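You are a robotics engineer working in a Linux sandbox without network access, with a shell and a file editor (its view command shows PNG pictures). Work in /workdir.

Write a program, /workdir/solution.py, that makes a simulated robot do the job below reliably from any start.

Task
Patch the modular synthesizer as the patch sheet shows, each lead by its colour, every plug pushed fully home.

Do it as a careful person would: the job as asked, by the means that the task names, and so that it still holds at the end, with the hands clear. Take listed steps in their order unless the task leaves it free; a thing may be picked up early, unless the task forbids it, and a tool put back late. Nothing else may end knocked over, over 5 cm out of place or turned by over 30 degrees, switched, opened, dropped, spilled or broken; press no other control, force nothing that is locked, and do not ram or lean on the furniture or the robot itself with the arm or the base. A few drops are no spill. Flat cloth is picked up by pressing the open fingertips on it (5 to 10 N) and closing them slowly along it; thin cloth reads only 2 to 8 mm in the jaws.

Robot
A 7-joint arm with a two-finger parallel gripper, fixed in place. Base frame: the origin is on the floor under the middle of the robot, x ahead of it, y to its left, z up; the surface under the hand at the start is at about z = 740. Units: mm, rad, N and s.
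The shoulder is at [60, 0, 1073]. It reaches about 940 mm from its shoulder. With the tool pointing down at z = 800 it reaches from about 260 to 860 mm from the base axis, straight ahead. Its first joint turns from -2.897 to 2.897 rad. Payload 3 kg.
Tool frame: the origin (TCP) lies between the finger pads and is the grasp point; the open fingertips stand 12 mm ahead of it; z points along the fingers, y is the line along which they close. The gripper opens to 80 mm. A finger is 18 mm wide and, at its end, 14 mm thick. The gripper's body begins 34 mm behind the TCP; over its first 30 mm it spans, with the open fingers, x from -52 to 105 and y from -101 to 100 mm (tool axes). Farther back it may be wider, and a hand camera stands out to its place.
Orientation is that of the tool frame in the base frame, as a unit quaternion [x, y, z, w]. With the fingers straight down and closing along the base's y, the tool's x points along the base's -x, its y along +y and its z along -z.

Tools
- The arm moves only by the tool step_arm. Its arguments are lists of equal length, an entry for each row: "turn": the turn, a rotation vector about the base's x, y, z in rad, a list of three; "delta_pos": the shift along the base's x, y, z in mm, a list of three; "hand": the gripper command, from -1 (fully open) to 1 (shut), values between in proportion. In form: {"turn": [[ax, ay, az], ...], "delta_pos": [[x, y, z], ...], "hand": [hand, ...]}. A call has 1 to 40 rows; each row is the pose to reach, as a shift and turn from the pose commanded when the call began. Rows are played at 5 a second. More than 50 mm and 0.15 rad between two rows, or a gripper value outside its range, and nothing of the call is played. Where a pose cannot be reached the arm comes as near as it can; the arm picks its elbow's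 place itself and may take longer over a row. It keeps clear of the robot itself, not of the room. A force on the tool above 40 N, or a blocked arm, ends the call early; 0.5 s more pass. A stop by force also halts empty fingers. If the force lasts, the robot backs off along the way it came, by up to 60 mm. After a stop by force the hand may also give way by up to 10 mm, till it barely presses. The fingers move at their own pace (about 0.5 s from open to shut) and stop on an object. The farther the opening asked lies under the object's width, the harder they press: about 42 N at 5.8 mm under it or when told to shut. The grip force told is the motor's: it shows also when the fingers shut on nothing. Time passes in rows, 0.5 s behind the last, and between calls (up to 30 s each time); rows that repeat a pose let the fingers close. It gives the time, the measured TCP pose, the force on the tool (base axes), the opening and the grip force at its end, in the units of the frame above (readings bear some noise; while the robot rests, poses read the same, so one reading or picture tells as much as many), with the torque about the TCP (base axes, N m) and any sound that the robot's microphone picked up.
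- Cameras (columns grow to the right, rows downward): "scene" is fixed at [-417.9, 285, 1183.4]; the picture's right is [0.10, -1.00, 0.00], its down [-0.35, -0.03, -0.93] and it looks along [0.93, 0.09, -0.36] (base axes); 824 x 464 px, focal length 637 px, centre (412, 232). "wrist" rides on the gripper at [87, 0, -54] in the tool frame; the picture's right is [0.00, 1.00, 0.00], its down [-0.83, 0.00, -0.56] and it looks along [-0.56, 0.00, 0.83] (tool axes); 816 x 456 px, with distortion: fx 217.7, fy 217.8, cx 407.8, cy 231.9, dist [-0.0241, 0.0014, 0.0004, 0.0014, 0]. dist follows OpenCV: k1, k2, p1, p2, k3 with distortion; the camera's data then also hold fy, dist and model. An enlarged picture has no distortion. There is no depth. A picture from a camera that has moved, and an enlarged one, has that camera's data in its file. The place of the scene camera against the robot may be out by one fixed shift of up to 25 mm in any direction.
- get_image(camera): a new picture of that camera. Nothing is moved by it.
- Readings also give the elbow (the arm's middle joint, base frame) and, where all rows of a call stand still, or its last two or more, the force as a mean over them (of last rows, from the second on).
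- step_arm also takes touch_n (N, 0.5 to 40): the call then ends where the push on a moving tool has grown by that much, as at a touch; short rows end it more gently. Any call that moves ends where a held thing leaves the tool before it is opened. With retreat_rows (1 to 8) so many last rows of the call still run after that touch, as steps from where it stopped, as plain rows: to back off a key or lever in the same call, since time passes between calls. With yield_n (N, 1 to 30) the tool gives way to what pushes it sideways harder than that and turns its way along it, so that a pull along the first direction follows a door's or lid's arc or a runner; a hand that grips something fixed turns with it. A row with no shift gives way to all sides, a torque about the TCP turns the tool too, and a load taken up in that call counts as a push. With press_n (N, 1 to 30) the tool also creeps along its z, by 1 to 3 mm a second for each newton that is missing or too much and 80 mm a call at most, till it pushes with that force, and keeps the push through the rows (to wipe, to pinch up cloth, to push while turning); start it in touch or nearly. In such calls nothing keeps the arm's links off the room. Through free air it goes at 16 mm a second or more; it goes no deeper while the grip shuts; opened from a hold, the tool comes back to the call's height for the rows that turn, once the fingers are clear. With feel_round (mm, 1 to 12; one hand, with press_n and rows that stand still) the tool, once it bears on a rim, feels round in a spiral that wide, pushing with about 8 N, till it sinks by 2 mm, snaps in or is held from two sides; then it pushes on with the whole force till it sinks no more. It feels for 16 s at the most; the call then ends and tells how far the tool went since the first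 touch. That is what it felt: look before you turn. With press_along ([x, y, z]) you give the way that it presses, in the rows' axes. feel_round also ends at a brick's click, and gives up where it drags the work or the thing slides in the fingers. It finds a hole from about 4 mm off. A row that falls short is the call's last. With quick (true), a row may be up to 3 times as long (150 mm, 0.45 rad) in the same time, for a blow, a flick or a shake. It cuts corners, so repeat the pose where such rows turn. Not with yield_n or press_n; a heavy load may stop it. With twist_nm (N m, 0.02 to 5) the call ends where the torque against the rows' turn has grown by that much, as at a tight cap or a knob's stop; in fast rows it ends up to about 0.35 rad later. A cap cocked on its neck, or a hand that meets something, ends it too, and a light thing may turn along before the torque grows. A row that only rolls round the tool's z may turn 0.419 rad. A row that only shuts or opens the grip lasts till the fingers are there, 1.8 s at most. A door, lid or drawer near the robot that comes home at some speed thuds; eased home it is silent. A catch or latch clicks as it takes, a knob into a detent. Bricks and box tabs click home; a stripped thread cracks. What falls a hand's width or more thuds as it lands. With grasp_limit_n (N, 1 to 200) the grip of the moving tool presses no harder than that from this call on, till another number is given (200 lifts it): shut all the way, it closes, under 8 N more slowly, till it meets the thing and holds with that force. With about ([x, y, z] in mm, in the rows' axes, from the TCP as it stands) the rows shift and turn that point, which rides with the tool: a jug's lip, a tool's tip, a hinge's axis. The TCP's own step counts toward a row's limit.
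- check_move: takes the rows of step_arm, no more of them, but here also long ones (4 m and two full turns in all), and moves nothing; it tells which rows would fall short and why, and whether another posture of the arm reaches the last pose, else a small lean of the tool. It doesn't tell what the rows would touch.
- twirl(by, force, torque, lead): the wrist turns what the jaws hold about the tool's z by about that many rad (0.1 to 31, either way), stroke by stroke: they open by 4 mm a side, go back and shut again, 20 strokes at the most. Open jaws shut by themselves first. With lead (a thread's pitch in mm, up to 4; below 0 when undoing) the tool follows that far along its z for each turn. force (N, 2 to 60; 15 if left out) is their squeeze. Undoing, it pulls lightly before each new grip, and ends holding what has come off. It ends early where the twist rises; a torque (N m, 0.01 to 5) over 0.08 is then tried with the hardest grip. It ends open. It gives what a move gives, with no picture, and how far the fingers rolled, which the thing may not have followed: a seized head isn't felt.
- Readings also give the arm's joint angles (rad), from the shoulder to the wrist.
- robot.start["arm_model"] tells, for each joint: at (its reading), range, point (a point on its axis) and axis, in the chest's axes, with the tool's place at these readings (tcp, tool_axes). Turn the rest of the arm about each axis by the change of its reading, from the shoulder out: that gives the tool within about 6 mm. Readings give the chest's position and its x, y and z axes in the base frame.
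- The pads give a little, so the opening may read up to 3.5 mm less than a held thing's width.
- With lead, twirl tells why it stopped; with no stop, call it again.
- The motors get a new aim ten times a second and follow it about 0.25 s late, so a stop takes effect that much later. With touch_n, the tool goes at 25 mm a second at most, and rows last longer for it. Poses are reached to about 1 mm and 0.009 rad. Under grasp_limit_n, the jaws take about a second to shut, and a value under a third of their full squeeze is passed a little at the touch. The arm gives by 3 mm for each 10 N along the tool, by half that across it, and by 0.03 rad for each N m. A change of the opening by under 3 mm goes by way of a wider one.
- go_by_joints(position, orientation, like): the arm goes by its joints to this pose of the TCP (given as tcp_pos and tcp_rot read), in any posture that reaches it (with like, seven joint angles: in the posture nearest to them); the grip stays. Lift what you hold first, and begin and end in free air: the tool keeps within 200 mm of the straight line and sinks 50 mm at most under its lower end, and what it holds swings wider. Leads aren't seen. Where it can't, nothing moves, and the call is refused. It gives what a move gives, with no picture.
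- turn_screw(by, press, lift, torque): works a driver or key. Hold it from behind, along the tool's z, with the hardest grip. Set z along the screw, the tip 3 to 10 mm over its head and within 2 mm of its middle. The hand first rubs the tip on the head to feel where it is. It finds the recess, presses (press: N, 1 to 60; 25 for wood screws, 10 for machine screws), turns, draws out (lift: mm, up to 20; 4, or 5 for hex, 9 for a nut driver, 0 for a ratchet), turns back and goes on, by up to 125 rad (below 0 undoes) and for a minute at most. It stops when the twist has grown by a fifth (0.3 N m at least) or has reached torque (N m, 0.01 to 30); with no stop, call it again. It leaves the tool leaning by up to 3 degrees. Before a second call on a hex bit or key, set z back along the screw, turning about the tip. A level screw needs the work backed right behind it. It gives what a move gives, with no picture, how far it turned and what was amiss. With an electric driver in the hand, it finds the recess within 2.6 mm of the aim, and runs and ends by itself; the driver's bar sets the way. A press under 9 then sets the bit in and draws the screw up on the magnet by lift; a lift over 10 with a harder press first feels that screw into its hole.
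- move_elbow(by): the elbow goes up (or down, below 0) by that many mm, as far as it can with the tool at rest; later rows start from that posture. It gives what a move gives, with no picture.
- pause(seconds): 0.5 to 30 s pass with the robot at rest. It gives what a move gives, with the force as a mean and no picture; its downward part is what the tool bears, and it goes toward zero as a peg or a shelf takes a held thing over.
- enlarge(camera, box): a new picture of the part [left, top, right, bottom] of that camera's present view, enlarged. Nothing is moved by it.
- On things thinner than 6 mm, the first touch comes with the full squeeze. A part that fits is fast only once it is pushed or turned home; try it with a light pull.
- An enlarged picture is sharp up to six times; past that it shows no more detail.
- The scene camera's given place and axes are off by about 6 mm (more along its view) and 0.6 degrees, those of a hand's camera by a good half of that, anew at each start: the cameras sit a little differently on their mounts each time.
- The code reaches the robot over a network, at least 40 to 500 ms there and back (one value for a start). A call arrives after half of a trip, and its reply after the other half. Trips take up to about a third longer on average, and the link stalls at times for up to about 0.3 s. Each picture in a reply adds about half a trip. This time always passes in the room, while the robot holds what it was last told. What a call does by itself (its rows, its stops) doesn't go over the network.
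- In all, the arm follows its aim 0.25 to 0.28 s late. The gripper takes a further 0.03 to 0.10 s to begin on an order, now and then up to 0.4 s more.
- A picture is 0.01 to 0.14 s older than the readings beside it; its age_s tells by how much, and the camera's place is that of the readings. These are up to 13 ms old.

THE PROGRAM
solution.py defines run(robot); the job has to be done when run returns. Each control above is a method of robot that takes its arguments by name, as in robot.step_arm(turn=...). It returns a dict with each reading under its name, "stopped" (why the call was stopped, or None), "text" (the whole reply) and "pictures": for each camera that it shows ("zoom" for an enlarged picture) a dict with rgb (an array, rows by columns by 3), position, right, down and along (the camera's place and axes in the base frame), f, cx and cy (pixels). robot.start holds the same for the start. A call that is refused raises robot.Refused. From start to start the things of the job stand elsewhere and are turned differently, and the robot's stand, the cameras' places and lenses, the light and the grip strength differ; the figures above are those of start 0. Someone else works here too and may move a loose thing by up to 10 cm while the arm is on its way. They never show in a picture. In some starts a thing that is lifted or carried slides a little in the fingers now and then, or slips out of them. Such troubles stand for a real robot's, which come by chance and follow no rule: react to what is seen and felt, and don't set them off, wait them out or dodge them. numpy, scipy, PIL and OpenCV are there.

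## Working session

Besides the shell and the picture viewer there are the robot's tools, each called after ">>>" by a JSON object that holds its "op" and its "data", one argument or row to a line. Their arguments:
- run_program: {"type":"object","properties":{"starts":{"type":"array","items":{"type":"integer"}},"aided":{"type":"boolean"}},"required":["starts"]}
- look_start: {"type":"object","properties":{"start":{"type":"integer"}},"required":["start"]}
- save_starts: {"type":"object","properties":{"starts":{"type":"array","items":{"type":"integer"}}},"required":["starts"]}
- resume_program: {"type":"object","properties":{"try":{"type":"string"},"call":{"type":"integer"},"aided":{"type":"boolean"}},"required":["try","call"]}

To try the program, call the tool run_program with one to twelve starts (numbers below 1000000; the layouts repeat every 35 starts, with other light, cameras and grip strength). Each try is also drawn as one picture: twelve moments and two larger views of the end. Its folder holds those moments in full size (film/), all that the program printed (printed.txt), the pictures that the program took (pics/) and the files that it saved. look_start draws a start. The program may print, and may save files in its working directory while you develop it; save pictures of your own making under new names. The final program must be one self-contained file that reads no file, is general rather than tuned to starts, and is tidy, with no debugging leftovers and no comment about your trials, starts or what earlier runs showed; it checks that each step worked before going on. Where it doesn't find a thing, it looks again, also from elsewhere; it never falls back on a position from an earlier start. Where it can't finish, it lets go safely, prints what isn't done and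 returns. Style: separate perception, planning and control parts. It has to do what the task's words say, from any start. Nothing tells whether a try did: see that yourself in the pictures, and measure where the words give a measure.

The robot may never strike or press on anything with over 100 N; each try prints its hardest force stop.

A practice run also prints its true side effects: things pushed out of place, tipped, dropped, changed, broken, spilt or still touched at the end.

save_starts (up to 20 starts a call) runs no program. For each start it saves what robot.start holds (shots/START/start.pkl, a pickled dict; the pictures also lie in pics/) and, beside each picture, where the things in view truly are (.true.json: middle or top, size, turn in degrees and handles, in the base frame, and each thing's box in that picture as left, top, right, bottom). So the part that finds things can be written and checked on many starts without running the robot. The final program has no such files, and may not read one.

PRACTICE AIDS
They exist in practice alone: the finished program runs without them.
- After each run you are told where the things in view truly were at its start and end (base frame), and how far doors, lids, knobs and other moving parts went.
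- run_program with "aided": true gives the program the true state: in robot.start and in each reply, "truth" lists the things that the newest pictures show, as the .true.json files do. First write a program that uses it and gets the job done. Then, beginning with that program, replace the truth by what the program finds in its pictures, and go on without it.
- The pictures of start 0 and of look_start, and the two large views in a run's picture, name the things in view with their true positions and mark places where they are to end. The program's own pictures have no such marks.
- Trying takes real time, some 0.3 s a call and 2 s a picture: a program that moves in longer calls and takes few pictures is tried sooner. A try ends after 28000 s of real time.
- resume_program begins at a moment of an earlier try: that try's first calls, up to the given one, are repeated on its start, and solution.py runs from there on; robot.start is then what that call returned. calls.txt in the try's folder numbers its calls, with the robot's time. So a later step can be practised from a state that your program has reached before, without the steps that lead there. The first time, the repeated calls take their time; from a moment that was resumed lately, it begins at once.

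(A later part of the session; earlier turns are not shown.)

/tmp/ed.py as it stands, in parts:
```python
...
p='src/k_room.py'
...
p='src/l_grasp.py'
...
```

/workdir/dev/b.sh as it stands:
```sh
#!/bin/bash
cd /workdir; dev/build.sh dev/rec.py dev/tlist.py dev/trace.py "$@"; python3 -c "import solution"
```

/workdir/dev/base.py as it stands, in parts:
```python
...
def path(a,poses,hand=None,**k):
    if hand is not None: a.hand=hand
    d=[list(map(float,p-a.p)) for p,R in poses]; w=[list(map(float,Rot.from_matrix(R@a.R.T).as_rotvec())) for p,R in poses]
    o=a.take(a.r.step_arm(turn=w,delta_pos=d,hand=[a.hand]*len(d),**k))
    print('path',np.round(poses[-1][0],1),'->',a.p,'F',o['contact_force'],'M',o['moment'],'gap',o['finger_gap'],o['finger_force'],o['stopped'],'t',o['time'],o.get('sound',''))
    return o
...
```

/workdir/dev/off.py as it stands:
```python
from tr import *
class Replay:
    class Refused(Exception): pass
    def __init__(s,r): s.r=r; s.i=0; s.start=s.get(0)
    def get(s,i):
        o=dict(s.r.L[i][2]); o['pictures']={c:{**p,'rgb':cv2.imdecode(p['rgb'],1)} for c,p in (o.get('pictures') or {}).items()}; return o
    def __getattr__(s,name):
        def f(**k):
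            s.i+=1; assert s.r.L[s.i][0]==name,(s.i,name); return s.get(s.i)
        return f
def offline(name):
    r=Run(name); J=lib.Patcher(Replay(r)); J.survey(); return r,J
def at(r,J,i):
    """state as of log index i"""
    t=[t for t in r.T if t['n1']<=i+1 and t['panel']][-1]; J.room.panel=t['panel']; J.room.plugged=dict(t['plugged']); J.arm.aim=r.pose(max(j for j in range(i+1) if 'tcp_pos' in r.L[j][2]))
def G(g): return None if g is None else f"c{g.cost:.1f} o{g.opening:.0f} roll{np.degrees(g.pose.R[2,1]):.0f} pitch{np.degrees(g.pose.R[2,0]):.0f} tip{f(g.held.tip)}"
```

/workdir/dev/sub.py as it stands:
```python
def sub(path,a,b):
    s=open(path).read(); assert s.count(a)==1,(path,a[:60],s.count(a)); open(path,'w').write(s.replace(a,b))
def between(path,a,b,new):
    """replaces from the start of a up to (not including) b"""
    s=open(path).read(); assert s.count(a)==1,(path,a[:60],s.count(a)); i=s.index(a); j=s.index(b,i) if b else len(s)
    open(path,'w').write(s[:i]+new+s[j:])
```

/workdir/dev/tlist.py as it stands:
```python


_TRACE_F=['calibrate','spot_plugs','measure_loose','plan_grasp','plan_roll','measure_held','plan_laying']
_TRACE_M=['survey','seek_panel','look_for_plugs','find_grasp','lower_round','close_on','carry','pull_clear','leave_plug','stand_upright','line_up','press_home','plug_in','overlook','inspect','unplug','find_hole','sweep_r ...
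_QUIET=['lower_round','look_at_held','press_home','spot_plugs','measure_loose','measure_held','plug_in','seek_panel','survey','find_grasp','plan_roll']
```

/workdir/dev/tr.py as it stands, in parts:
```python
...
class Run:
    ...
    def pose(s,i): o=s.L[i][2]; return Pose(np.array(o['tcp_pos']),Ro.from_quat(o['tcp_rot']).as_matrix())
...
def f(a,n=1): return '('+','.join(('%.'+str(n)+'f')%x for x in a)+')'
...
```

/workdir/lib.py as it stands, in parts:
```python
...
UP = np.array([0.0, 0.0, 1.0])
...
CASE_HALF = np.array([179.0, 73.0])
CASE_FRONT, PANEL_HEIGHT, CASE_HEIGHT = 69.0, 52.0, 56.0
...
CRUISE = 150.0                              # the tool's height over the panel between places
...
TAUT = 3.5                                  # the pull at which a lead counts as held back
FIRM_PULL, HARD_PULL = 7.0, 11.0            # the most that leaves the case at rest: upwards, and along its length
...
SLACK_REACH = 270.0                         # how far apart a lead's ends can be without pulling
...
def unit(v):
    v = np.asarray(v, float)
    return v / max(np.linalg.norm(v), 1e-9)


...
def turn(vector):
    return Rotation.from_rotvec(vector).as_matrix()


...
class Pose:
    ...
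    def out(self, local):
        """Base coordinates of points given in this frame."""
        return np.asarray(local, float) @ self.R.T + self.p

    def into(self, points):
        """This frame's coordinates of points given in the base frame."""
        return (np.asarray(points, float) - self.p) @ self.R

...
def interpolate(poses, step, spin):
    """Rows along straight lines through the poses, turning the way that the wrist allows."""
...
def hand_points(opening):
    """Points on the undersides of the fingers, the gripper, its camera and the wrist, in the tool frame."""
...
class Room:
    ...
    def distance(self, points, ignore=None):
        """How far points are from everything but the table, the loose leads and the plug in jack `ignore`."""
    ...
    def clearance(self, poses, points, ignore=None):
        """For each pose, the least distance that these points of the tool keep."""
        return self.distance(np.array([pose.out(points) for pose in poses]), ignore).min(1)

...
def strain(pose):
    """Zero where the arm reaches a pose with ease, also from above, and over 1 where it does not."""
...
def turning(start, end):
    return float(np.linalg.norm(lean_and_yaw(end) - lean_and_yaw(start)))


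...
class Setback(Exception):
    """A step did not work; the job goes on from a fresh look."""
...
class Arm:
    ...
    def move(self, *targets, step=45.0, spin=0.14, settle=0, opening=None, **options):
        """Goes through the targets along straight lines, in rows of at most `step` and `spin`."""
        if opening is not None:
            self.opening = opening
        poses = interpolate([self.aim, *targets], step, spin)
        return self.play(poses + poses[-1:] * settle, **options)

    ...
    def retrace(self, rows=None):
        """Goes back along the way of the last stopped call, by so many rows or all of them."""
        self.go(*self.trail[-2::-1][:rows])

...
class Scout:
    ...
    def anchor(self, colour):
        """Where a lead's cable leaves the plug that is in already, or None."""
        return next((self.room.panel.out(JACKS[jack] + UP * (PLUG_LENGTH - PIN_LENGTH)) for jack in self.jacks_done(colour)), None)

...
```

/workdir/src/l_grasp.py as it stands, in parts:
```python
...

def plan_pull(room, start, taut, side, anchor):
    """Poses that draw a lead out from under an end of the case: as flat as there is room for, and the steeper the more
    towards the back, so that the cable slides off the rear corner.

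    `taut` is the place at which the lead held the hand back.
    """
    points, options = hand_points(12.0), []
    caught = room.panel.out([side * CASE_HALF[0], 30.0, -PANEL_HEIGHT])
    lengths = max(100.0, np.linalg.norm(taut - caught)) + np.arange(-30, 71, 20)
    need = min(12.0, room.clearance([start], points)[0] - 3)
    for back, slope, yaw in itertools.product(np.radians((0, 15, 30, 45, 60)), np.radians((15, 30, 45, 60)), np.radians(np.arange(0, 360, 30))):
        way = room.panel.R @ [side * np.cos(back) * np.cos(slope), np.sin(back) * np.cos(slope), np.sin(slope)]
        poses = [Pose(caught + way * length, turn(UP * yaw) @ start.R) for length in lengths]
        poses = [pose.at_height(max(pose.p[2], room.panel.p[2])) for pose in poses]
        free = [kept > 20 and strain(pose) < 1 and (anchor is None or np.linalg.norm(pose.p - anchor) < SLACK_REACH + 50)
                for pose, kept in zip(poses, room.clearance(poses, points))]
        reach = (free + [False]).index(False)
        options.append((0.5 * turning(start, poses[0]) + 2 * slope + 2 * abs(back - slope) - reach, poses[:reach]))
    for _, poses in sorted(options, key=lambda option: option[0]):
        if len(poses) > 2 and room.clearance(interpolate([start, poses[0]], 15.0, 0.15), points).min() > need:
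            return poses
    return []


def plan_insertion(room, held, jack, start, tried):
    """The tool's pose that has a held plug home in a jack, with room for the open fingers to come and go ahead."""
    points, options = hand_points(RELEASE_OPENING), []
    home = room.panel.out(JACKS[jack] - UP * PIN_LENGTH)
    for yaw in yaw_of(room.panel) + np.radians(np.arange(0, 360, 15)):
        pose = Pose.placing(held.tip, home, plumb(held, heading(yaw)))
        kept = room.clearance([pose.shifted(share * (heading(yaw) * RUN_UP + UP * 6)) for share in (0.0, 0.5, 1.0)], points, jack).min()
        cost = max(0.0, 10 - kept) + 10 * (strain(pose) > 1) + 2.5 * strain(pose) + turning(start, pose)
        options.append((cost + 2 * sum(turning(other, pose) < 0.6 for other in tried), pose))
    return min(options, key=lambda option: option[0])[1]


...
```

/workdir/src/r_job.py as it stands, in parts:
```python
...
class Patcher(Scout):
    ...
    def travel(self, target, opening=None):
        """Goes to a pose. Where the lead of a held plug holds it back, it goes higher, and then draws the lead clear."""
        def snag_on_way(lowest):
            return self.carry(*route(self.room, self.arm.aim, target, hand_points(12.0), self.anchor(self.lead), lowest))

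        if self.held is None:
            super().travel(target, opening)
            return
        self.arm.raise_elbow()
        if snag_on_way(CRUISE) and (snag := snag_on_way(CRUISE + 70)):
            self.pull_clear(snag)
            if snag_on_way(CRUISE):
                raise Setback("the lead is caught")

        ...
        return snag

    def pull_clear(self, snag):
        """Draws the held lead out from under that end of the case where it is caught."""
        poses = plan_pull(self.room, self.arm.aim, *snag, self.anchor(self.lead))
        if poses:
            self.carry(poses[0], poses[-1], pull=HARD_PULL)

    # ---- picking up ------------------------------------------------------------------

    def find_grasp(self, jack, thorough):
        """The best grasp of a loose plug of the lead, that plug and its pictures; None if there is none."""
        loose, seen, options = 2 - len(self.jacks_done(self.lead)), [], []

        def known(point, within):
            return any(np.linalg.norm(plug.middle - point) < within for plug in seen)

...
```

```bash
cd /workdir && python3 - <<'E'
import sys; sys.path.insert(0,'/workdir/dev')
from tr import *
for n in ('031_start46','031_start49','031_start58','031_start60'):
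    r=Run(n); P=r.panel
    for i,(nm,k,o,dt) in enumerate(r.L):
        if nm=='step_arm' and k.get('touch_n')==3.5: print(n,i,f(P.into(o['tcp_pos']),0),f(np.array(o['contact_force'])@P.R),(o['stopped'] or '')[:50],'out of reach' in o['text'],'strain %.1f'%strain(r.pose(i)))
    print([(i,f(P.into(t['centre'])[:2],0),t['yaw']) for i,e in enumerate(r.L) for t in e[2].get('truth',[]) if 'synth' in t['name']][-1:], [(i,t['centre']) for i,e in enumerate(r.L) for t in e[2].get('truth',[]) if 'address' in t['name'] and t['centre'][2]>817][:2])
E
```

```text
031_start46 32 (-253,-15,159) (0.5,1.4,-2.2) stopped in row 6: the force on the tool changed by False strain 0.0
031_start46 56 (-403,158,295) (0.2,-0.4,-0.4)  True strain 1.0
031_start46 78 (-592,29,249) (1.2,1.1,-0.3)  True strain 1.0
[(23, '(-0,-0)', -44.0)] []
031_start49 32 (-263,-26,118) (0.6,0.8,-2.2) stopped in row 5: the force on the tool changed by False strain 0.0
031_start49 55 (-375,145,90) (3.0,-1.4,-2.1) stopped in row 1: the force on the tool changed by False strain 0.6
031_start49 75 (-464,105,200) (0.3,1.5,-0.9)  True strain 1.0
[(35, '(1,1)', -42.0)] [(86, [213.0, 706.0, 819.0]), (87, [213.0, 706.0, 822.0])]
031_start58 32 (268,-51,136) (-0.1,0.6,-1.3) stopped in row 6: the force on the tool changed by False strain 0.0
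031_start58 57 (326,175,317) (0.6,-0.5,-0.7)  True strain 1.0
031_start58 86 (355,204,338) (0.6,-0.4,0.2)  False strain 0.5
[(39, '(1,-0)', -50.0)] []
031_start60 32 (252,-61,107) (-1.8,0.7,-2.3) stopped in row 5: the force on the tool changed by False strain 0.0
031_start60 56 (378,145,342) (0.3,0.1,0.6)  False strain 0.2
[(36, '(-0,0)', -40.0)] []
```

```bash
cd /workdir && python3 - <<'E'
import sys; sys.path.insert(0,'dev')
from sub import *
between('src/l_grasp.py','def plan_pull(','def plan_insertion(','''def plan_pull(room, start, taut, side, anchor):
    """Poses that draw a lead out from under an end of the case, which has held the hand back at the place `taut`.

    The pull is as flat as there is room for, and the steeper the more to the back, so that the cable slides off the rear corner.
    """
    points, options = hand_points(12.0), []
    caught = room.panel.out([side * CASE_HALF[0], 30.0, -PANEL_HEIGHT])
    lengths = max(100.0, np.linalg.norm(taut - caught)) + np.arange(-30, 111, 20)
    for back, slope in itertools.product(np.radians((0, 15, 30, 45, 60)), np.radians((15, 30, 45, 60))):
        places = caught + np.outer(lengths, room.panel.R @ [side * np.cos(back) * np.cos(slope), np.sin(back) * np.cos(slope), np.sin(slope)])
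        places[:, 2] = np.maximum(places[:, 2], room.panel.p[2])
        for_lead = room.distance(places * [1, 1, 0] + UP * room.panel.p[2]) > 20
        if anchor is not None:
            for_lead &= np.linalg.norm(places - anchor, axis=1) < SLACK_REACH + 50
        for yaw in np.radians(np.arange(0, 360, 30)):
            poses = [Pose(place, turn(UP * yaw) @ start.R) for place in places]
            free = for_lead & (room.clearance(poses, points) > 20) & [strain(pose) < 1 for pose in poses]
            reach = [*free, False].index(False)
            options.append((0.5 * turning(start, poses[0]) + 2 * slope + 2 * abs(back - slope) - 3.5 * np.sqrt(reach), poses[:reach]))
    need = min(12.0, room.clearance([start], points)[0] - 3)
    for _, poses in sorted(options, key=lambda option: option[0]):
        if len(poses) > 2 and room.clearance(interpolate([start, poses[0]], 15.0, 0.15), points).min() > need:
            return poses
    return []


''')
between('src/r_job.py','''        if snag_on_way(CRUISE) and''','    def pull_clear(self','''        snag = snag_on_way(CRUISE) and snag_on_way(CRUISE + 70)
        for _ in range(3):
            if snag and self.pull_clear(snag):
                snag = snag_on_way(CRUISE)
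        if snag:
            raise Setback("the lead is caught")

    def carry(self, *targets, pull=TAUT):
        """Takes the held plug through these poses.

        If its lead holds it back, it goes back a little, and gives where that was and which end of the case pulled.
        """
        arm = self.arm
        stopped = arm.move(*targets, step=35.0, settle=1, touch_n=pull)
        if arm.gap < 2.0:
            raise Setback("the plug has slipped from the jaws")
        if not stopped:
            return None
        if not arm.reading["stopped"]:
            raise Setback(stopped)
        snag = arm.pose.p, np.sign(self.room.panel.into(arm.pose.p + 200 * unit(arm.force))[0])
        arm.retrace(2)
        return snag

''')
between('src/r_job.py','    def pull_clear(self','    # ---- picking up','''    def pull_clear(self, snag):
        """Draws the held lead away from that end of the case where it is caught; tells whether there was room to try."""
        poses = plan_pull(self.room, self.arm.aim, *snag, self.anchor(self.lead))
        if poses:
            self.carry(poses[0], poses[-1], pull=HARD_PULL)
        return bool(poses)

''')
E
cat > dev/t_pull.py <<'E'
import sys,time; sys.path.insert(0,'/workdir/dev')
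from off import *
for n,calls in (('029_start58',(299,373,464)),('029_start60',(286,383)),('031_start49',(32,55)),('031_start46',(32,)),('030_start49',(32,)),('025_start30',(103,)),('024_start33',(96,))):
    r,J=offline(n)
    for c in calls:
        at(r,J,c+1); P=J.room.panel; taut=r.pose(c); side=np.sign(P.into(taut.p+200*unit(r.L[c][2]['contact_force']))[0]); t0=time.time()
        ps=plan_pull(J.room,r.pose(c+1),taut.p,side,None); print(n,c,f(P.into(taut.p),0),side,[f(P.into(p.p),0) for p in ps[:1]+ps[-1:]],len(ps),'turn %.1f'%turning(taut,ps[0]) if ps else '','%.1fs'%(time.time()-t0))
E
dev/b.sh; python3 dev/t_pull.py
```

```text
029_start58 299 (222,-62,-2) 1.0 ['(241,66,0)', '(346,127,60)'] 8 turn 0.0 0.7s
029_start58 373 (264,-27,131) 1.0 ['(269,120,75)', '(339,190,174)'] 8 turn 0.0 1.0s
029_start58 464 (116,12,196) 1.0 ['(259,169,108)', '(309,255,207)'] 8 turn 0.0 1.3s
029_start60 286 (254,-60,108) 1.0 ['(305,103,32)', '(395,155,92)'] 7 turn 0.0 1.1s
029_start60 383 (114,12,197) 1.0 ['(293,144,109)', '(363,214,208)'] 8 turn 0.0 1.3s
031_start49 32 (-263,-26,118) -1.0 ['(-263,114,67)', '(-333,184,166)'] 8 turn 0.5 0.7s
031_start49 55 (-375,145,90) -1.0 ['(-239,133,154)', '(-274,194,276)'] 8 turn 1.1 0.8s
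031_start46 32 (-253,-15,159) -1.0 ['(-328,116,47)', '(-433,177,117)'] 8 turn 0.0 0.7s
030_start49 32 (-236,-46,1) -1.0 ['(-238,64,0)', '(-343,125,58)'] 8 turn 0.0 0.5s
025_start30 103 (-191,-45,139) -1.0 ['(-299,150,0)', '(-395,246,30)'] 8 turn 0.0 0.8s
024_start33 96 (-238,-34,155) -1.0 ['(-325,114,45)', '(-430,175,115)'] 8 turn 0.0 1.3s
```

```bash
cd /workdir && ls && wc -l src/*.py && cat dev/b.sh dev/build.sh
```

```text
dev
lib.py
pics
runs
shots
solution.py
src
start0
v
   165 src/a_geom.py
    92 src/b_view.py
   131 src/c_panel.py
    47 src/c_sheet.py
   291 src/d_plug.py
    72 src/e_room.py
   153 src/k_room.py
   217 src/l_grasp.py
   109 src/p_arm.py
    28 src/p_eye.py
   226 src/q_scout.py
   435 src/r_job.py
  1966 total
#!/bin/bash
cd /workdir; dev/build.sh dev/rec.py dev/tlist.py dev/trace.py "$@"; python3 -c "import solution"
#!/bin/bash
# usage: build.sh [extra files...]
cd /workdir; cat src/*.py > lib.py; cat lib.py "$@" > solution.py
```

```bash
cd /workdir && cat src/r_job.py
```

```text
# ======================================================================================
# Control: the job
# ======================================================================================


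class Patcher(Scout):
    """Handles the leads."""

    def __init__(self, robot):
        super().__init__(robot)
        self.lead = None                    # the colour of the lead at hand
        self.held = None                    # the plug between the jaws, in the tool frame
        self.failed = []                    # poses of grasps that did not work
        self.laid_out = Counter()           # colour: how often that lead was laid out afresh

    # ---- carrying --------------------------------------------------------------------

    def travel(self, target, opening=None):
        """Goes to a pose. Where the lead of a held plug holds it back, it goes higher, and then draws the lead clear."""
        def snag_on_way(lowest):
            return self.carry(*route(self.room, self.arm.aim, target, hand_points(12.0), self.anchor(self.lead), lowest))

        if self.held is None:
            super().travel(target, opening)
            return
        self.arm.raise_elbow()
        snag = snag_on_way(CRUISE) and snag_on_way(CRUISE + 70)
        for _ in range(3):
            if snag and self.pull_clear(snag):
                snag = snag_on_way(CRUISE)
        if snag:
            raise Setback("the lead is caught")

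    def carry(self, *targets, pull=TAUT):
        """Takes the held plug through these poses.

        If its lead holds it back, it goes back a little, and gives where that was and which end of the case pulled.
        """
        arm = self.arm
        stopped = arm.move(*targets, step=35.0, settle=1, touch_n=pull)
        if arm.gap < 2.0:
            raise Setback("the plug has slipped from the jaws")
        if not stopped:
            return None
        if not arm.reading["stopped"]:
            raise Setback(stopped)
        snag = arm.pose.p, np.sign(self.room.panel.into(arm.pose.p + 200 * unit(arm.force))[0])
        arm.retrace(2)
        return snag

    def pull_clear(self, snag):
        """Draws the held lead away from that end of the case where it is caught; tells whether there was room to try."""
        poses = plan_pull(self.room, self.arm.aim, *snag, self.anchor(self.lead))
        if poses:
            self.carry(poses[0], poses[-1], pull=HARD_PULL)
        return bool(poses)

    # ---- picking up ------------------------------------------------------------------

    def find_grasp(self, jack, thorough):
        """The best grasp of a loose plug of the lead, that plug and its pictures; None if there is none."""
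        loose, seen, options = 2 - len(self.jacks_done(self.lead)), [], []

        def known(point, within):
            return any(np.linalg.norm(plug.middle - point) < within for plug in seen)

        for target, axis in self.places_to_look(self.lead, jack, thorough):
            if known(target, 50.0):
                continue
            plugs, views = self.look_for_plugs(self.lead, target, axis)
            for plug in [plug for plug in plugs if not known(plug.middle, 8.0)][:loose]:
                seen.append(plug)
                grasp = plan_grasp(self.room, plug, self.clutter(plug, views), self.failed)
                options.extend([(grasp, plug, views)] if grasp else [])
            if len(seen) >= loose or any(grasp.cost < EASY_GRASP for grasp, _, _ in options):
                break
        self.sightings[self.lead] = [(plug.middle, plug.axis) for plug in seen]
        return min(options, key=lambda option: option[0].cost, default=None)

    def pick_up(self, grasp, plug, views):
        """Checks a loose plug once more from just above it, and picks it up."""
        clutter, failed = self.clutter(plug, views), list(self.failed)
        for _ in range(2):
            self.failed = failed + [grasp.pose]
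            self.travel(grasp.pose.shifted(UP * 30), grasp.opening)
            view = self.camera.close_up(plug.at(np.array([-10.0, 60.0])), 25)
            shades = [self.shade(each, self.lead) for each in views + [view]]
            plug = measure_loose(views + [view], shades, plug, self.room.floor(plug.middle))
            if plug_likeness(view, shades[-1], plug.middle[None], plug.axis[None])[0] < 0.4:
                raise Setback("the plug is not as it was seen")
            grasp = plan_grasp(self.room, plug, clutter, failed) or grasp
            if turning(self.arm.aim, grasp.pose) < 0.2:
                break
        self.failed = failed + [grasp.pose]
        self.close_on(self.lower_round(grasp))
        self.failed, self.sightings[self.lead] = failed, []

    def lower_round(self, grasp):
        """Lowers the open fingers round a plug, pressing down any cable that arches there. Gives the plug in the tool frame."""
        arm = self.arm
        near, lowest = grasp.pose.shifted(UP * 6), grasp.pose.shifted(-UP * 3 * grasp.grounded)
        arm.go(grasp.pose.shifted(UP * 30), grasp.pose.shifted(UP * 18), step=15.0, opening=grasp.opening)
        for _ in range(3):
            rows = interpolate([arm.aim, near.at_height(min(near.p[2], arm.aim.p[2]))], 3.0, 0.1)
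            touched = arm.play(rows + interpolate([rows[-1], lowest, lowest], 1.0, 0.1), touch_n=2.5)
            held = Plug(grasp.held.tip - (arm.pose.p[2] - grasp.pose.p[2]) * grasp.pose.R[2], grasp.held.axis)
            if not touched or held.at(pinch_of(grasp.held))[2] <= DEEPEST_PINCH + 1.0:
                return held
        arm.shift(UP * 30, step=15.0)
        raise Setback("something is under the hand")

    def close_on(self, held):
        """Shuts the fingers on a plug, lightly at first, and lifts it off the table."""
        arm = self.arm
        if arm.force[2] > 5.0:
            arm.shift(UP * 1.5)
        arm.set_grip(0.0, grasp_limit_n=LIGHT_GRIP)
        self.held = held
        if 8.0 < arm.gap < 18.0:
            arm.shift(UP * 12, step=4.0, grasp_limit_n=HARD_GRIP)
        if not self.holds_plug():
            self.let_go()
            raise Setback("the jaws did not get hold of the plug")

    def holds_plug(self):
        return self.held is not None and 8.0 < self.arm.gap < 12.0

    def look_at_held(self, among_leads=False):
        """Measures the plug between the jaws. Among leads, a picture that shows much less of it than the last is passed over."""
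        if not self.holds_plug():
            raise Setback("the plug has slipped from the jaws")
        around = self.held.at(np.array([-6.0, 58.0]))[:, None] + lattice((-9, 9), (-12, 12), (0,))
        view = self.camera.close_up(self.arm.pose.out(around))
        held = measure_held(view, colour_map(view.rgb, self.gains, self.lead), self.camera.tool_of(view), self.held)
        if held and (not among_leads or held.support > 0.8 * self.held.support):
            self.held = held
        elif not among_leads:
            raise Setback("no plug of this lead shows between the jaws")

    # ---- standing a plug upright -----------------------------------------------------

    def upright(self):
        return -0.3 < dip_of(self.held) - np.pi / 2 < 0.38

    def stand_upright(self, jack, tried):
        """Rolls the held plug about its tip against the case till it points along the fingers."""
        arm, room, facing = self.arm, self.room, facing_of(self.held)
        contact, inward = plan_roll(room, self.held, arm.aim, jack, self.anchor(self.lead), tried)
        tried.append(contact)

        def above():
            return Pose(room.panel.out(contact - 35 * inward + UP * 120), axes(-UP, facing * room.panel.R @ inward))

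        self.travel(above())
        if not self.follow_panel(self.look_at_jacks(contact, 4)):
            self.overlook()
            self.travel(above())
        self.look_at_held()
        if self.upright() or facing_of(self.held) != facing:
            return
        way = room.panel.R @ inward
        path = roll_path(self.held, room.panel.out(contact), way)
        arm.go(path[0].shifted(UP * 40 - 10 * way), step=25.0)
        arm.set_grip(0.0, grasp_limit_n=LIGHT_GRIP)
        lead_in = interpolate([arm.aim, path[0].shifted(UP * 5 - 8 * way), path[0]], 5.0, 0.1)
        stopped = arm.play(lead_in + path[1:] + path[-1:], touch_n=12.0)
        if stopped:
            arm.shift(UP * 25 - 10 * way, grasp_limit_n=HARD_GRIP)
            raise Setback("the plug did not roll")
        self.held = Plug(room.panel.out(contact - 1.5 * inward - 2 * UP), way * np.cos(ROLL_END) - UP * np.sin(ROLL_END)).within(path[-1])
        arm.shift(-8 * way, grasp_limit_n=HARD_GRIP, settle=1)

    # ---- plugging in -----------------------------------------------------------------

    def depth_in(self):
        """How far the held plug's tip is under the panel's face."""
        return self.room.panel.p[2] - self.arm.pose.out(self.held.tip)[2]

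    def line_up(self, jack):
        """Looks at the held plug and its jack, and gives the pose that has the tip at the jack's mouth."""
        view = self.look_at_jacks(JACKS[jack], 4)
        if not self.follow_panel(view):
            was = self.room.panel.into(self.arm.aim.p), self.room.panel.R.T @ self.arm.aim.R
            self.overlook()
            self.travel(Pose(self.room.panel.out(was[0]), self.room.panel.R @ was[1]))
            view = self.look_at_jacks(JACKS[jack], 4)
            self.follow_panel(view)
        self.look_at_held(among_leads=True)
        if not self.upright():
            raise Setback("the plug is not upright in the jaws")
        tool = self.camera.tool_of(view)
        mouth = self.room.panel.out(JACKS[jack]) + self.arm.pose.p - tool.p
        return Pose.placing(self.held.tip, mouth, plumb(self.held, level(tool.R[:, 0])))

    def plug_in(self, jack, tried):
        """Brings the upright plug over its jack, finds the hole, pushes the plug home and lets go."""
        arm = self.arm
        home = plan_insertion(self.room, self.held, jack, arm.aim, tried)
        tried.append(home)
        self.travel(home.at_height(self.room.panel.p[2] + CRUISE))
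        self.look_at_held()
        if not self.upright():
            raise Setback("the plug is not upright in the jaws")
        above = self.room.panel.out(JACKS[jack] + UP * 14)
        arm.go(Pose.placing(self.held.tip, above, plumb(self.held, level(home.R[:, 0]))), step=25.0, settle=1)
        for attempt in range(3):
            mouth = self.line_up(jack)
            if attempt:
                self.sweep_round(mouth, 7.0 + 4 * attempt)
            if self.find_hole(mouth) and self.press_home():
                self.room.plugged[jack] = self.lead
                self.leave_plug()
                return
            arm.shift(UP * (self.depth_in() + 14), step=5.0, settle=1)
        raise Setback("the plug does not go into its jack")

    def sweep_round(self, mouth, radius):
        """Leads the held plug's tip round a jack, just over the panel, to push off any cable that lies across it."""
        arm = self.arm
        ring = [radius * heading(angle) for angle in yaw_of(mouth) + np.linspace(0, 2.5 * np.pi, 16)]
        arm.go(mouth.shifted(ring[0] + UP * 6), step=10.0)
        arm.move(mouth.shifted(ring[0] - UP * 3), step=1.5, touch_n=2.5)
        low = UP * (arm.pose.p[2] + 1.5 - mouth.p[2])
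        arm.move(*(mouth.shifted(offset + low) for offset in ring[:1] + ring), step=10.0, touch_n=6.0)

    def find_hole(self, mouth):
        """Tries the held plug at and about a jack's supposed mouth; tells whether its pin went in."""
        arm, misses = self.arm, []
        frame = Pose(mouth.out(self.held.tip), axes(UP, mouth.R[:, 0]))
        arm.heard.discard("snap")
        for _ in range(5):
            aim = mouth.shifted(frame.R @ plan_peck(misses))
            arm.go(arm.aim.at_height(max(arm.aim.p[2], aim.p[2] + 4)), aim.shifted(UP * 4), step=10.0, settle=2)
            drift = (arm.pose.out(self.held.tip) - aim.out(self.held.tip)) * [1, 1, 0]
            aim = aim.shifted(-0.6 * drift * (1.0 < np.linalg.norm(drift) < 4.0))
            arm.move(aim.shifted(UP * 2), aim.shifted(-UP * 13), step=3.0, touch_n=12.0)
            if self.depth_in() > 4.5:
                return True
            misses.append(frame.into(arm.pose.out(self.held.tip)))
        return False

    def press_home(self):
        """Pushes the held plug on and tells whether it snapped home. Where it sticks, a lighter grip lets it straighten."""
        arm = self.arm
        for force in (20.0, 28.0):
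            lowest = arm.aim.shifted(-UP * (PIN_LENGTH + 13 - self.depth_in()))
            resisted = arm.move(lowest, step=2.0, touch_n=force - np.clip(arm.force[2], 0, 10))
            if "snap" in arm.heard:
                arm.go(Pose(arm.pose.p - UP * 2.5, arm.aim.R))
                return True
            if not resisted:
                raise Setback("the plug gave way in the jaws")
            if force == 20.0:
                arm.set_grip(0.0, grasp_limit_n=LIGHT_GRIP)
                arm.set_grip(0.0, grasp_limit_n=HARD_GRIP)
        return False

    def release(self):
        self.arm.set_grip(RELEASE_OPENING)
        self.held = None

    def let_go(self):
        self.release()
        self.arm.shift(UP * 60, step=15.0)

    def leave_plug(self):
        """Opens the fingers round a standing plug and takes them off it sideways, so that its cable does not catch on them."""
        arm, here = self.arm, self.arm.aim
        self.release()
        for aside in np.outer((1, -1), level(here.R[:, 0])):
            if not arm.move(here.shifted(aside * RUN_UP + UP * 10), here.shifted(aside * 35 + UP * 100), step=15.0, touch_n=5.0):
                return
            arm.retrace()
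        arm.shift(UP * 100, step=15.0)

    def unplug(self, jack, gap=0.0):
        """Takes hold of the plug that stands in a jack, its barrel so far off the panel, and pulls it out."""
        arm, room, held, tried = self.arm, self.room, Plug(UP * UPRIGHT_TIP, UP), []
        for _ in range(3):
            tried.append(plan_insertion(room, held, jack, arm.aim, tried))
            run_up = tried[-1].R[:, 0] * RUN_UP
            self.travel(tried[-1].shifted(UP * (gap + 55) + run_up), RELEASE_OPENING)
            view = self.look_at_jacks(JACKS[jack], 4)
            self.follow_panel(view)
            place = room.panel.out(JACKS[jack] + UP * (gap + UPRIGHT_TIP - PIN_LENGTH)) + arm.pose.p - self.camera.tool_of(view).p
            pose = Pose(place, tried[-1].R)
            if arm.move(pose.shifted(UP * 4 + run_up), pose, step=5.0, touch_n=6.0, settle=1):
                arm.retrace()
                continue
            arm.set_grip(0.0, grasp_limit_n=HARD_GRIP)
            if arm.gap < 6.0:
                del room.plugged[jack]
                self.leave_plug()
                raise Setback("its plug has come out of the jack")
            self.held = held
            if self.holds_plug() and not arm.move(pose.shifted(UP * 25), step=4.0, touch_n=25.0) and self.holds_plug():
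                del room.plugged[jack]
                arm.heard.discard("pop")
                return
            self.leave_plug()
        raise Setback("its plug cannot be pulled from the jack")

    # ---- laying a lead out afresh ----------------------------------------------------

    def free_place(self, jack):
        """A place for a plug of the lead within its reach of a jack, clear of the other leads."""
        shades = [self.shade(view, *(COLOURS.keys() - {self.lead})) for view in self.overview]
        clutter = lead_points(self.overview, shades, self.room.table, self.room.panel.p, 380.0, (3.0,), 3.0)
        return plan_laying(self.room, jack, clutter, self.failed)

    def lay_out(self, jack):
        """Pulls the lead's plug out of a jack, lifts the whole lead and lays its other plug where it is easy to get at."""
        self.laid_out[self.lead] += 1
        self.take_overview()
        place = self.free_place(jack)
        self.unplug(jack)
        rising, sinking = laying_path(self.room.panel.out(JACKS[jack]), place)
        for _ in range(2):
            snag = self.carry(self.arm.aim.at_height(max(self.arm.aim.p[2], rising[0].p[2])), *rising, pull=FIRM_PULL)
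            if snag is None:
                self.arm.shift(np.zeros(3), settle=4)
                self.arm.go(*sinking, step=12.0)
                self.sightings[self.lead] = [(place.middle, place.axis)]
                return
            self.pull_clear(snag)

    def put_down(self):
        """Lays the held plug on a free part of the table."""
        arm, room = self.arm, self.room
        nearest = np.argmin(np.linalg.norm(room.panel.out(JACKS) - arm.aim.p, axis=1))
        place = self.free_place((self.jacks_done(self.lead) or [nearest])[0])
        pose = Pose.placing(self.held.middle, place.middle, axes(-UP, place.axis) @ turn([0, 0.6 * self.upright(), 0]))
        with contextlib.suppress(Setback):
            self.travel(pose.shifted(UP * 50))
        arm.move(arm.aim.at_height(pose.p[2]), step=5.0, touch_n=3.0)
        self.sightings[self.lead] = [(arm.aim.out(self.held.middle), place.axis)]
        self.let_go()

    # ---- the whole job ---------------------------------------------------------------

    def connect(self):
        """Puts a plug of the lead into its jack, the jack nearer to an end of the case first."""
        done = self.jacks_done(self.lead)
        jack = max((jack for jack in self.patch[self.lead] if jack not in done), key=lambda jack: abs(JACKS[jack, 0]))
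        found = self.find_grasp(jack, thorough=not done)
        if done and (found is None or found[0].cost > HARD_GRASP + 2 * self.laid_out[self.lead]):
            jack = done[0]
            self.lay_out(jack)
        elif found:
            self.pick_up(*found)
        else:
            raise Lost("no plug is to be got at")
        self.install(jack)

    def install(self, jack):
        """Gets the held plug into a jack."""
        rolls, insertions = [], []
        for last in (False, False, False, True):
            try:
                if not self.upright():
                    self.stand_upright(jack, rolls)
                self.plug_in(jack, insertions)
                return
            except Setback:
                if last or not self.holds_plug():
                    raise

    def recover(self, setback):
        """Reports a setback, empties the hand and looks for the synthesizer again."""
        print(f"The {self.lead} lead: {setback}.")
        if self.held and self.arm.gap > 2.0:
            with contextlib.suppress(Setback):
                self.put_down()
        with contextlib.suppress(Setback):
            self.release()
            self.overlook()

    def patch_lead(self, colour):
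        """Works at a lead till both its plugs are in. If a plug is heard to come out, it sees to that first."""
        for _ in range(8):
            try:
                if "pop" in self.arm.heard:
                    self.mend(self.inspect())
                if len(self.jacks_done(colour)) == 2:
                    return
                self.lead = colour
                self.connect()
            except Setback as setback:
                self.recover(setback)
                if isinstance(setback, Lost):
                    return

    def mend(self, faults):
        """Strikes off the plugs that have come out, and sets anew those that stand proud."""
        for jack in [jack for jack, gap in faults.items() if gap is None]:
            del self.room.plugged[jack]
        for jack in faults.keys() & self.room.plugged.keys():
            self.lead = self.room.plugged[jack]
            self.unplug(jack, faults[jack])
            self.install(jack)

    def work(self):
        """Does the job, and gives the colours of the leads that are not known to be in order."""
        self.survey()
        undone = list(self.patch)
        for last in (False, False, False, True):
            for colour in self.patch:
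                self.patch_lead(colour)
            try:
                faults = self.inspect()
                undone = [colour for colour, jacks in self.patch.items() if len(self.jacks_done(colour)) < 2 or faults.keys() & jacks]
                if last or not undone:
                    break
                self.mend(faults)
            except Setback as setback:
                self.recover(setback)
        return undone

    def withdraw(self):
        """Takes the open hand up and clear of the work."""
        with contextlib.suppress(Setback):
            if self.room:
                self.travel(self.in_front(0.0, -110.0, 270.0), RELEASE_OPENING)


def run(robot):
    patcher = Patcher(robot)
    try:
        undone = patcher.work()
        print(f"Not done: these leads are not fully plugged in: {', '.join(undone)}." if undone else "The patch is done.")
    except Setback as setback:
        print(f"Not done: {setback}.")
    patcher.withdraw()
```

>>> {"op": "run_program", "data": {
  "starts": [93,95],
  "aided": true
}}

```text
start 93: the program ran to its end; ended at 1076 s after 437 calls; force stops 2, the hardest at 40 N; side effects: none; picture: runs/032_start93/film.png
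truly, at the start (base frame, mm): blue patch lead middle [226.0, 473.0, 742.0]; blue patch plug middle [113.0, 469.0, 745.0], turned -76.0 degrees; blue patch plug middle [123.0, 424.0, 745.0], turned -76.0 degrees; red patch lead middle [309.0, 405.0, 742.0]; red patch plug middle [208.0, 352.0, 745.0], turned -51.0 degrees; red patch plug middle [237.0, 317.0, 745.0], turned -51.0 degrees; green patch lead middle [326.0, 124.0, 742.0]; green patch plug middle [193.0, 264.0, 745.0], turned -139.0 degrees; green patch plug middle [460.0, -17.0, 745.0], turned -140.0 degrees; orange patch lead middle [626.0, 102.0, 742.0]; orange patch plug middle [552.0, 16.0, 745.0], turned -29.0 degrees; orange patch plug middle [592.0, -6.0, 745.0], turned -29.0 degrees; purple patch lead middle [638.0, 12.0, 742.0]; purple patch plug middle [560.0, -73.0, 745.0], turned -26.0 degrees; purple patch plug middle [602.0, -94.0, 745.0], turned -26.0 degrees; modular synthesizer middle [456.0, 234.0, 768.0], turned -49.0 degrees
truly, at the end (base frame, mm): blue patch lead middle [436.0, 379.0, 844.0]; blue patch plug middle [411.0, 304.0, 804.0], turned -21.0 degrees; blue patch plug middle [369.0, 354.0, 803.0], turned -31.0 degrees; red patch lead middle [434.0, 310.0, 820.0]; red patch plug middle [368.0, 268.0, 803.0], turned 51.0 degrees; red patch plug middle [454.0, 253.0, 803.0], turned 122.0 degrees; green patch lead middle [466.0, 270.0, 825.0]; green patch plug middle [370.0, 310.0, 803.0], turned -5.0 degrees; green patch plug middle [496.0, 202.0, 803.0], turned 159.0 degrees; orange patch lead middle [500.0, 216.0, 841.0]; orange patch plug middle [539.0, 152.0, 803.0], turned -78.0 degrees; orange patch plug middle [411.0, 217.0, 803.0], turned 83.0 degrees; purple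 patch lead middle [535.0, 178.0, 861.0]; purple patch plug middle [539.0, 108.0, 803.0], turned -42.0 degrees; purple patch plug middle [453.0, 167.0, 803.0], turned -95.0 degrees; modular synthesizer middle [456.0, 232.0, 768.0], turned -50.0 degrees
                                                                                                                                                                                                                                                                                                                                                                                                                                                                                                                                                                                                                                                                                                                                                                                                                                                                                                                                                                                                                                                                                                                                                                                                                                                                                                                                                                                                                                                                                                                                                                                                                                                                                                                                                                                                                                                                                                                                                                                                                                                                                                                                                                                                                                   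                                                                                                                                                                                                                                                                                                                                             
RESULT 10 t 1076.1

start 95: the program ran to its end; ended at 1101 s after 478 calls; force stops 0; side effects: none; picture: runs/032_start95/film.png
truly, at the start (base frame, mm): blue patch lead middle [142.0, 581.0, 742.0]; blue patch plug middle [56.0, 502.0, 745.0], turned -26.0 degrees; blue patch plug middle [97.0, 482.0, 745.0], turned -26.0 degrees; red patch lead middle [232.0, 538.0, 742.0]; red patch plug middle [146.0, 465.0, 745.0], turned -38.0 degrees; red patch plug middle [182.0, 437.0, 745.0], turned -38.0 degrees; green patch lead middle [255.0, 216.0, 742.0]; green patch plug middle [126.0, 361.0, 745.0], turned -141.0 degrees; green patch plug middle [384.0, 71.0, 745.0], turned -141.0 degrees; orange patch lead middle [555.0, 213.0, 742.0]; orange patch plug middle [492.0, 119.0, 745.0], turned -22.0 degrees; orange patch plug middle [534.0, 102.0, 745.0], turned -22.0 degrees; purple patch lead middle [768.0, 114.0, 742.0]; purple patch plug middle [656.0, 99.0, 745.0], turned -71.0 degrees; purple patch plug middle [671.0, 56.0, 745.0], turned -71.0 degrees; modular synthesizer middle [381.0, 322.0, 768.0], turned -40.0 degrees
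truly, at the end (base frame, mm): blue patch lead middle [306.0, 468.0, 825.0]; blue patch plug middle [325.0, 383.0, 803.0], turned 9.0 degrees; blue patch plug middle [275.0, 426.0, 803.0], turned 54.0 degrees; red patch lead middle [317.0, 377.0, 826.0]; red patch plug middle [289.0, 340.0, 803.0], turned 176.0 degrees; red patch plug middle [376.0, 341.0, 803.0], turned 23.0 degrees; green patch lead middle [347.0, 379.0, 844.0]; green patch plug middle [283.0, 382.0, 803.0], turned -21.0 degrees; green patch plug middle [426.0, 298.0, 803.0], turned 69.0 degrees; orange patch lead middle [380.0, 228.0, 819.0]; orange patch plug middle [339.0, 298.0, 803.0], turned 92.0 degrees; orange patch plug middle [476.0, 256.0, 803.0], turned 117.0 degrees; purple patch lead middle [465.0, 286.0, 845.0]; purple patch plug middle [484.0, 212.0, 803.0], turned -50.0 degrees; purple patch plug middle [390.0, 255.0, 803.0], turned -86.0 degrees; modular synthesizer middle [381.0, 320.0, 768.0], turned -40.0 degrees
                                                                                                                                                                                                                                                                                                                                                                                                                                                                                                                                                                                                                                                                                                                                                                                                                                                                                                                                                                                                                                                                                                                                                                                                                                                                                                                                                                                                                                 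                                                                                                                                                                                                                                                                                                                                                                                                                                                                                                                                                                                                                                                                                                                                                                                                                                                                                                                                                                                                                                                                                                                                               
RESULT 10 t 1101.1
```

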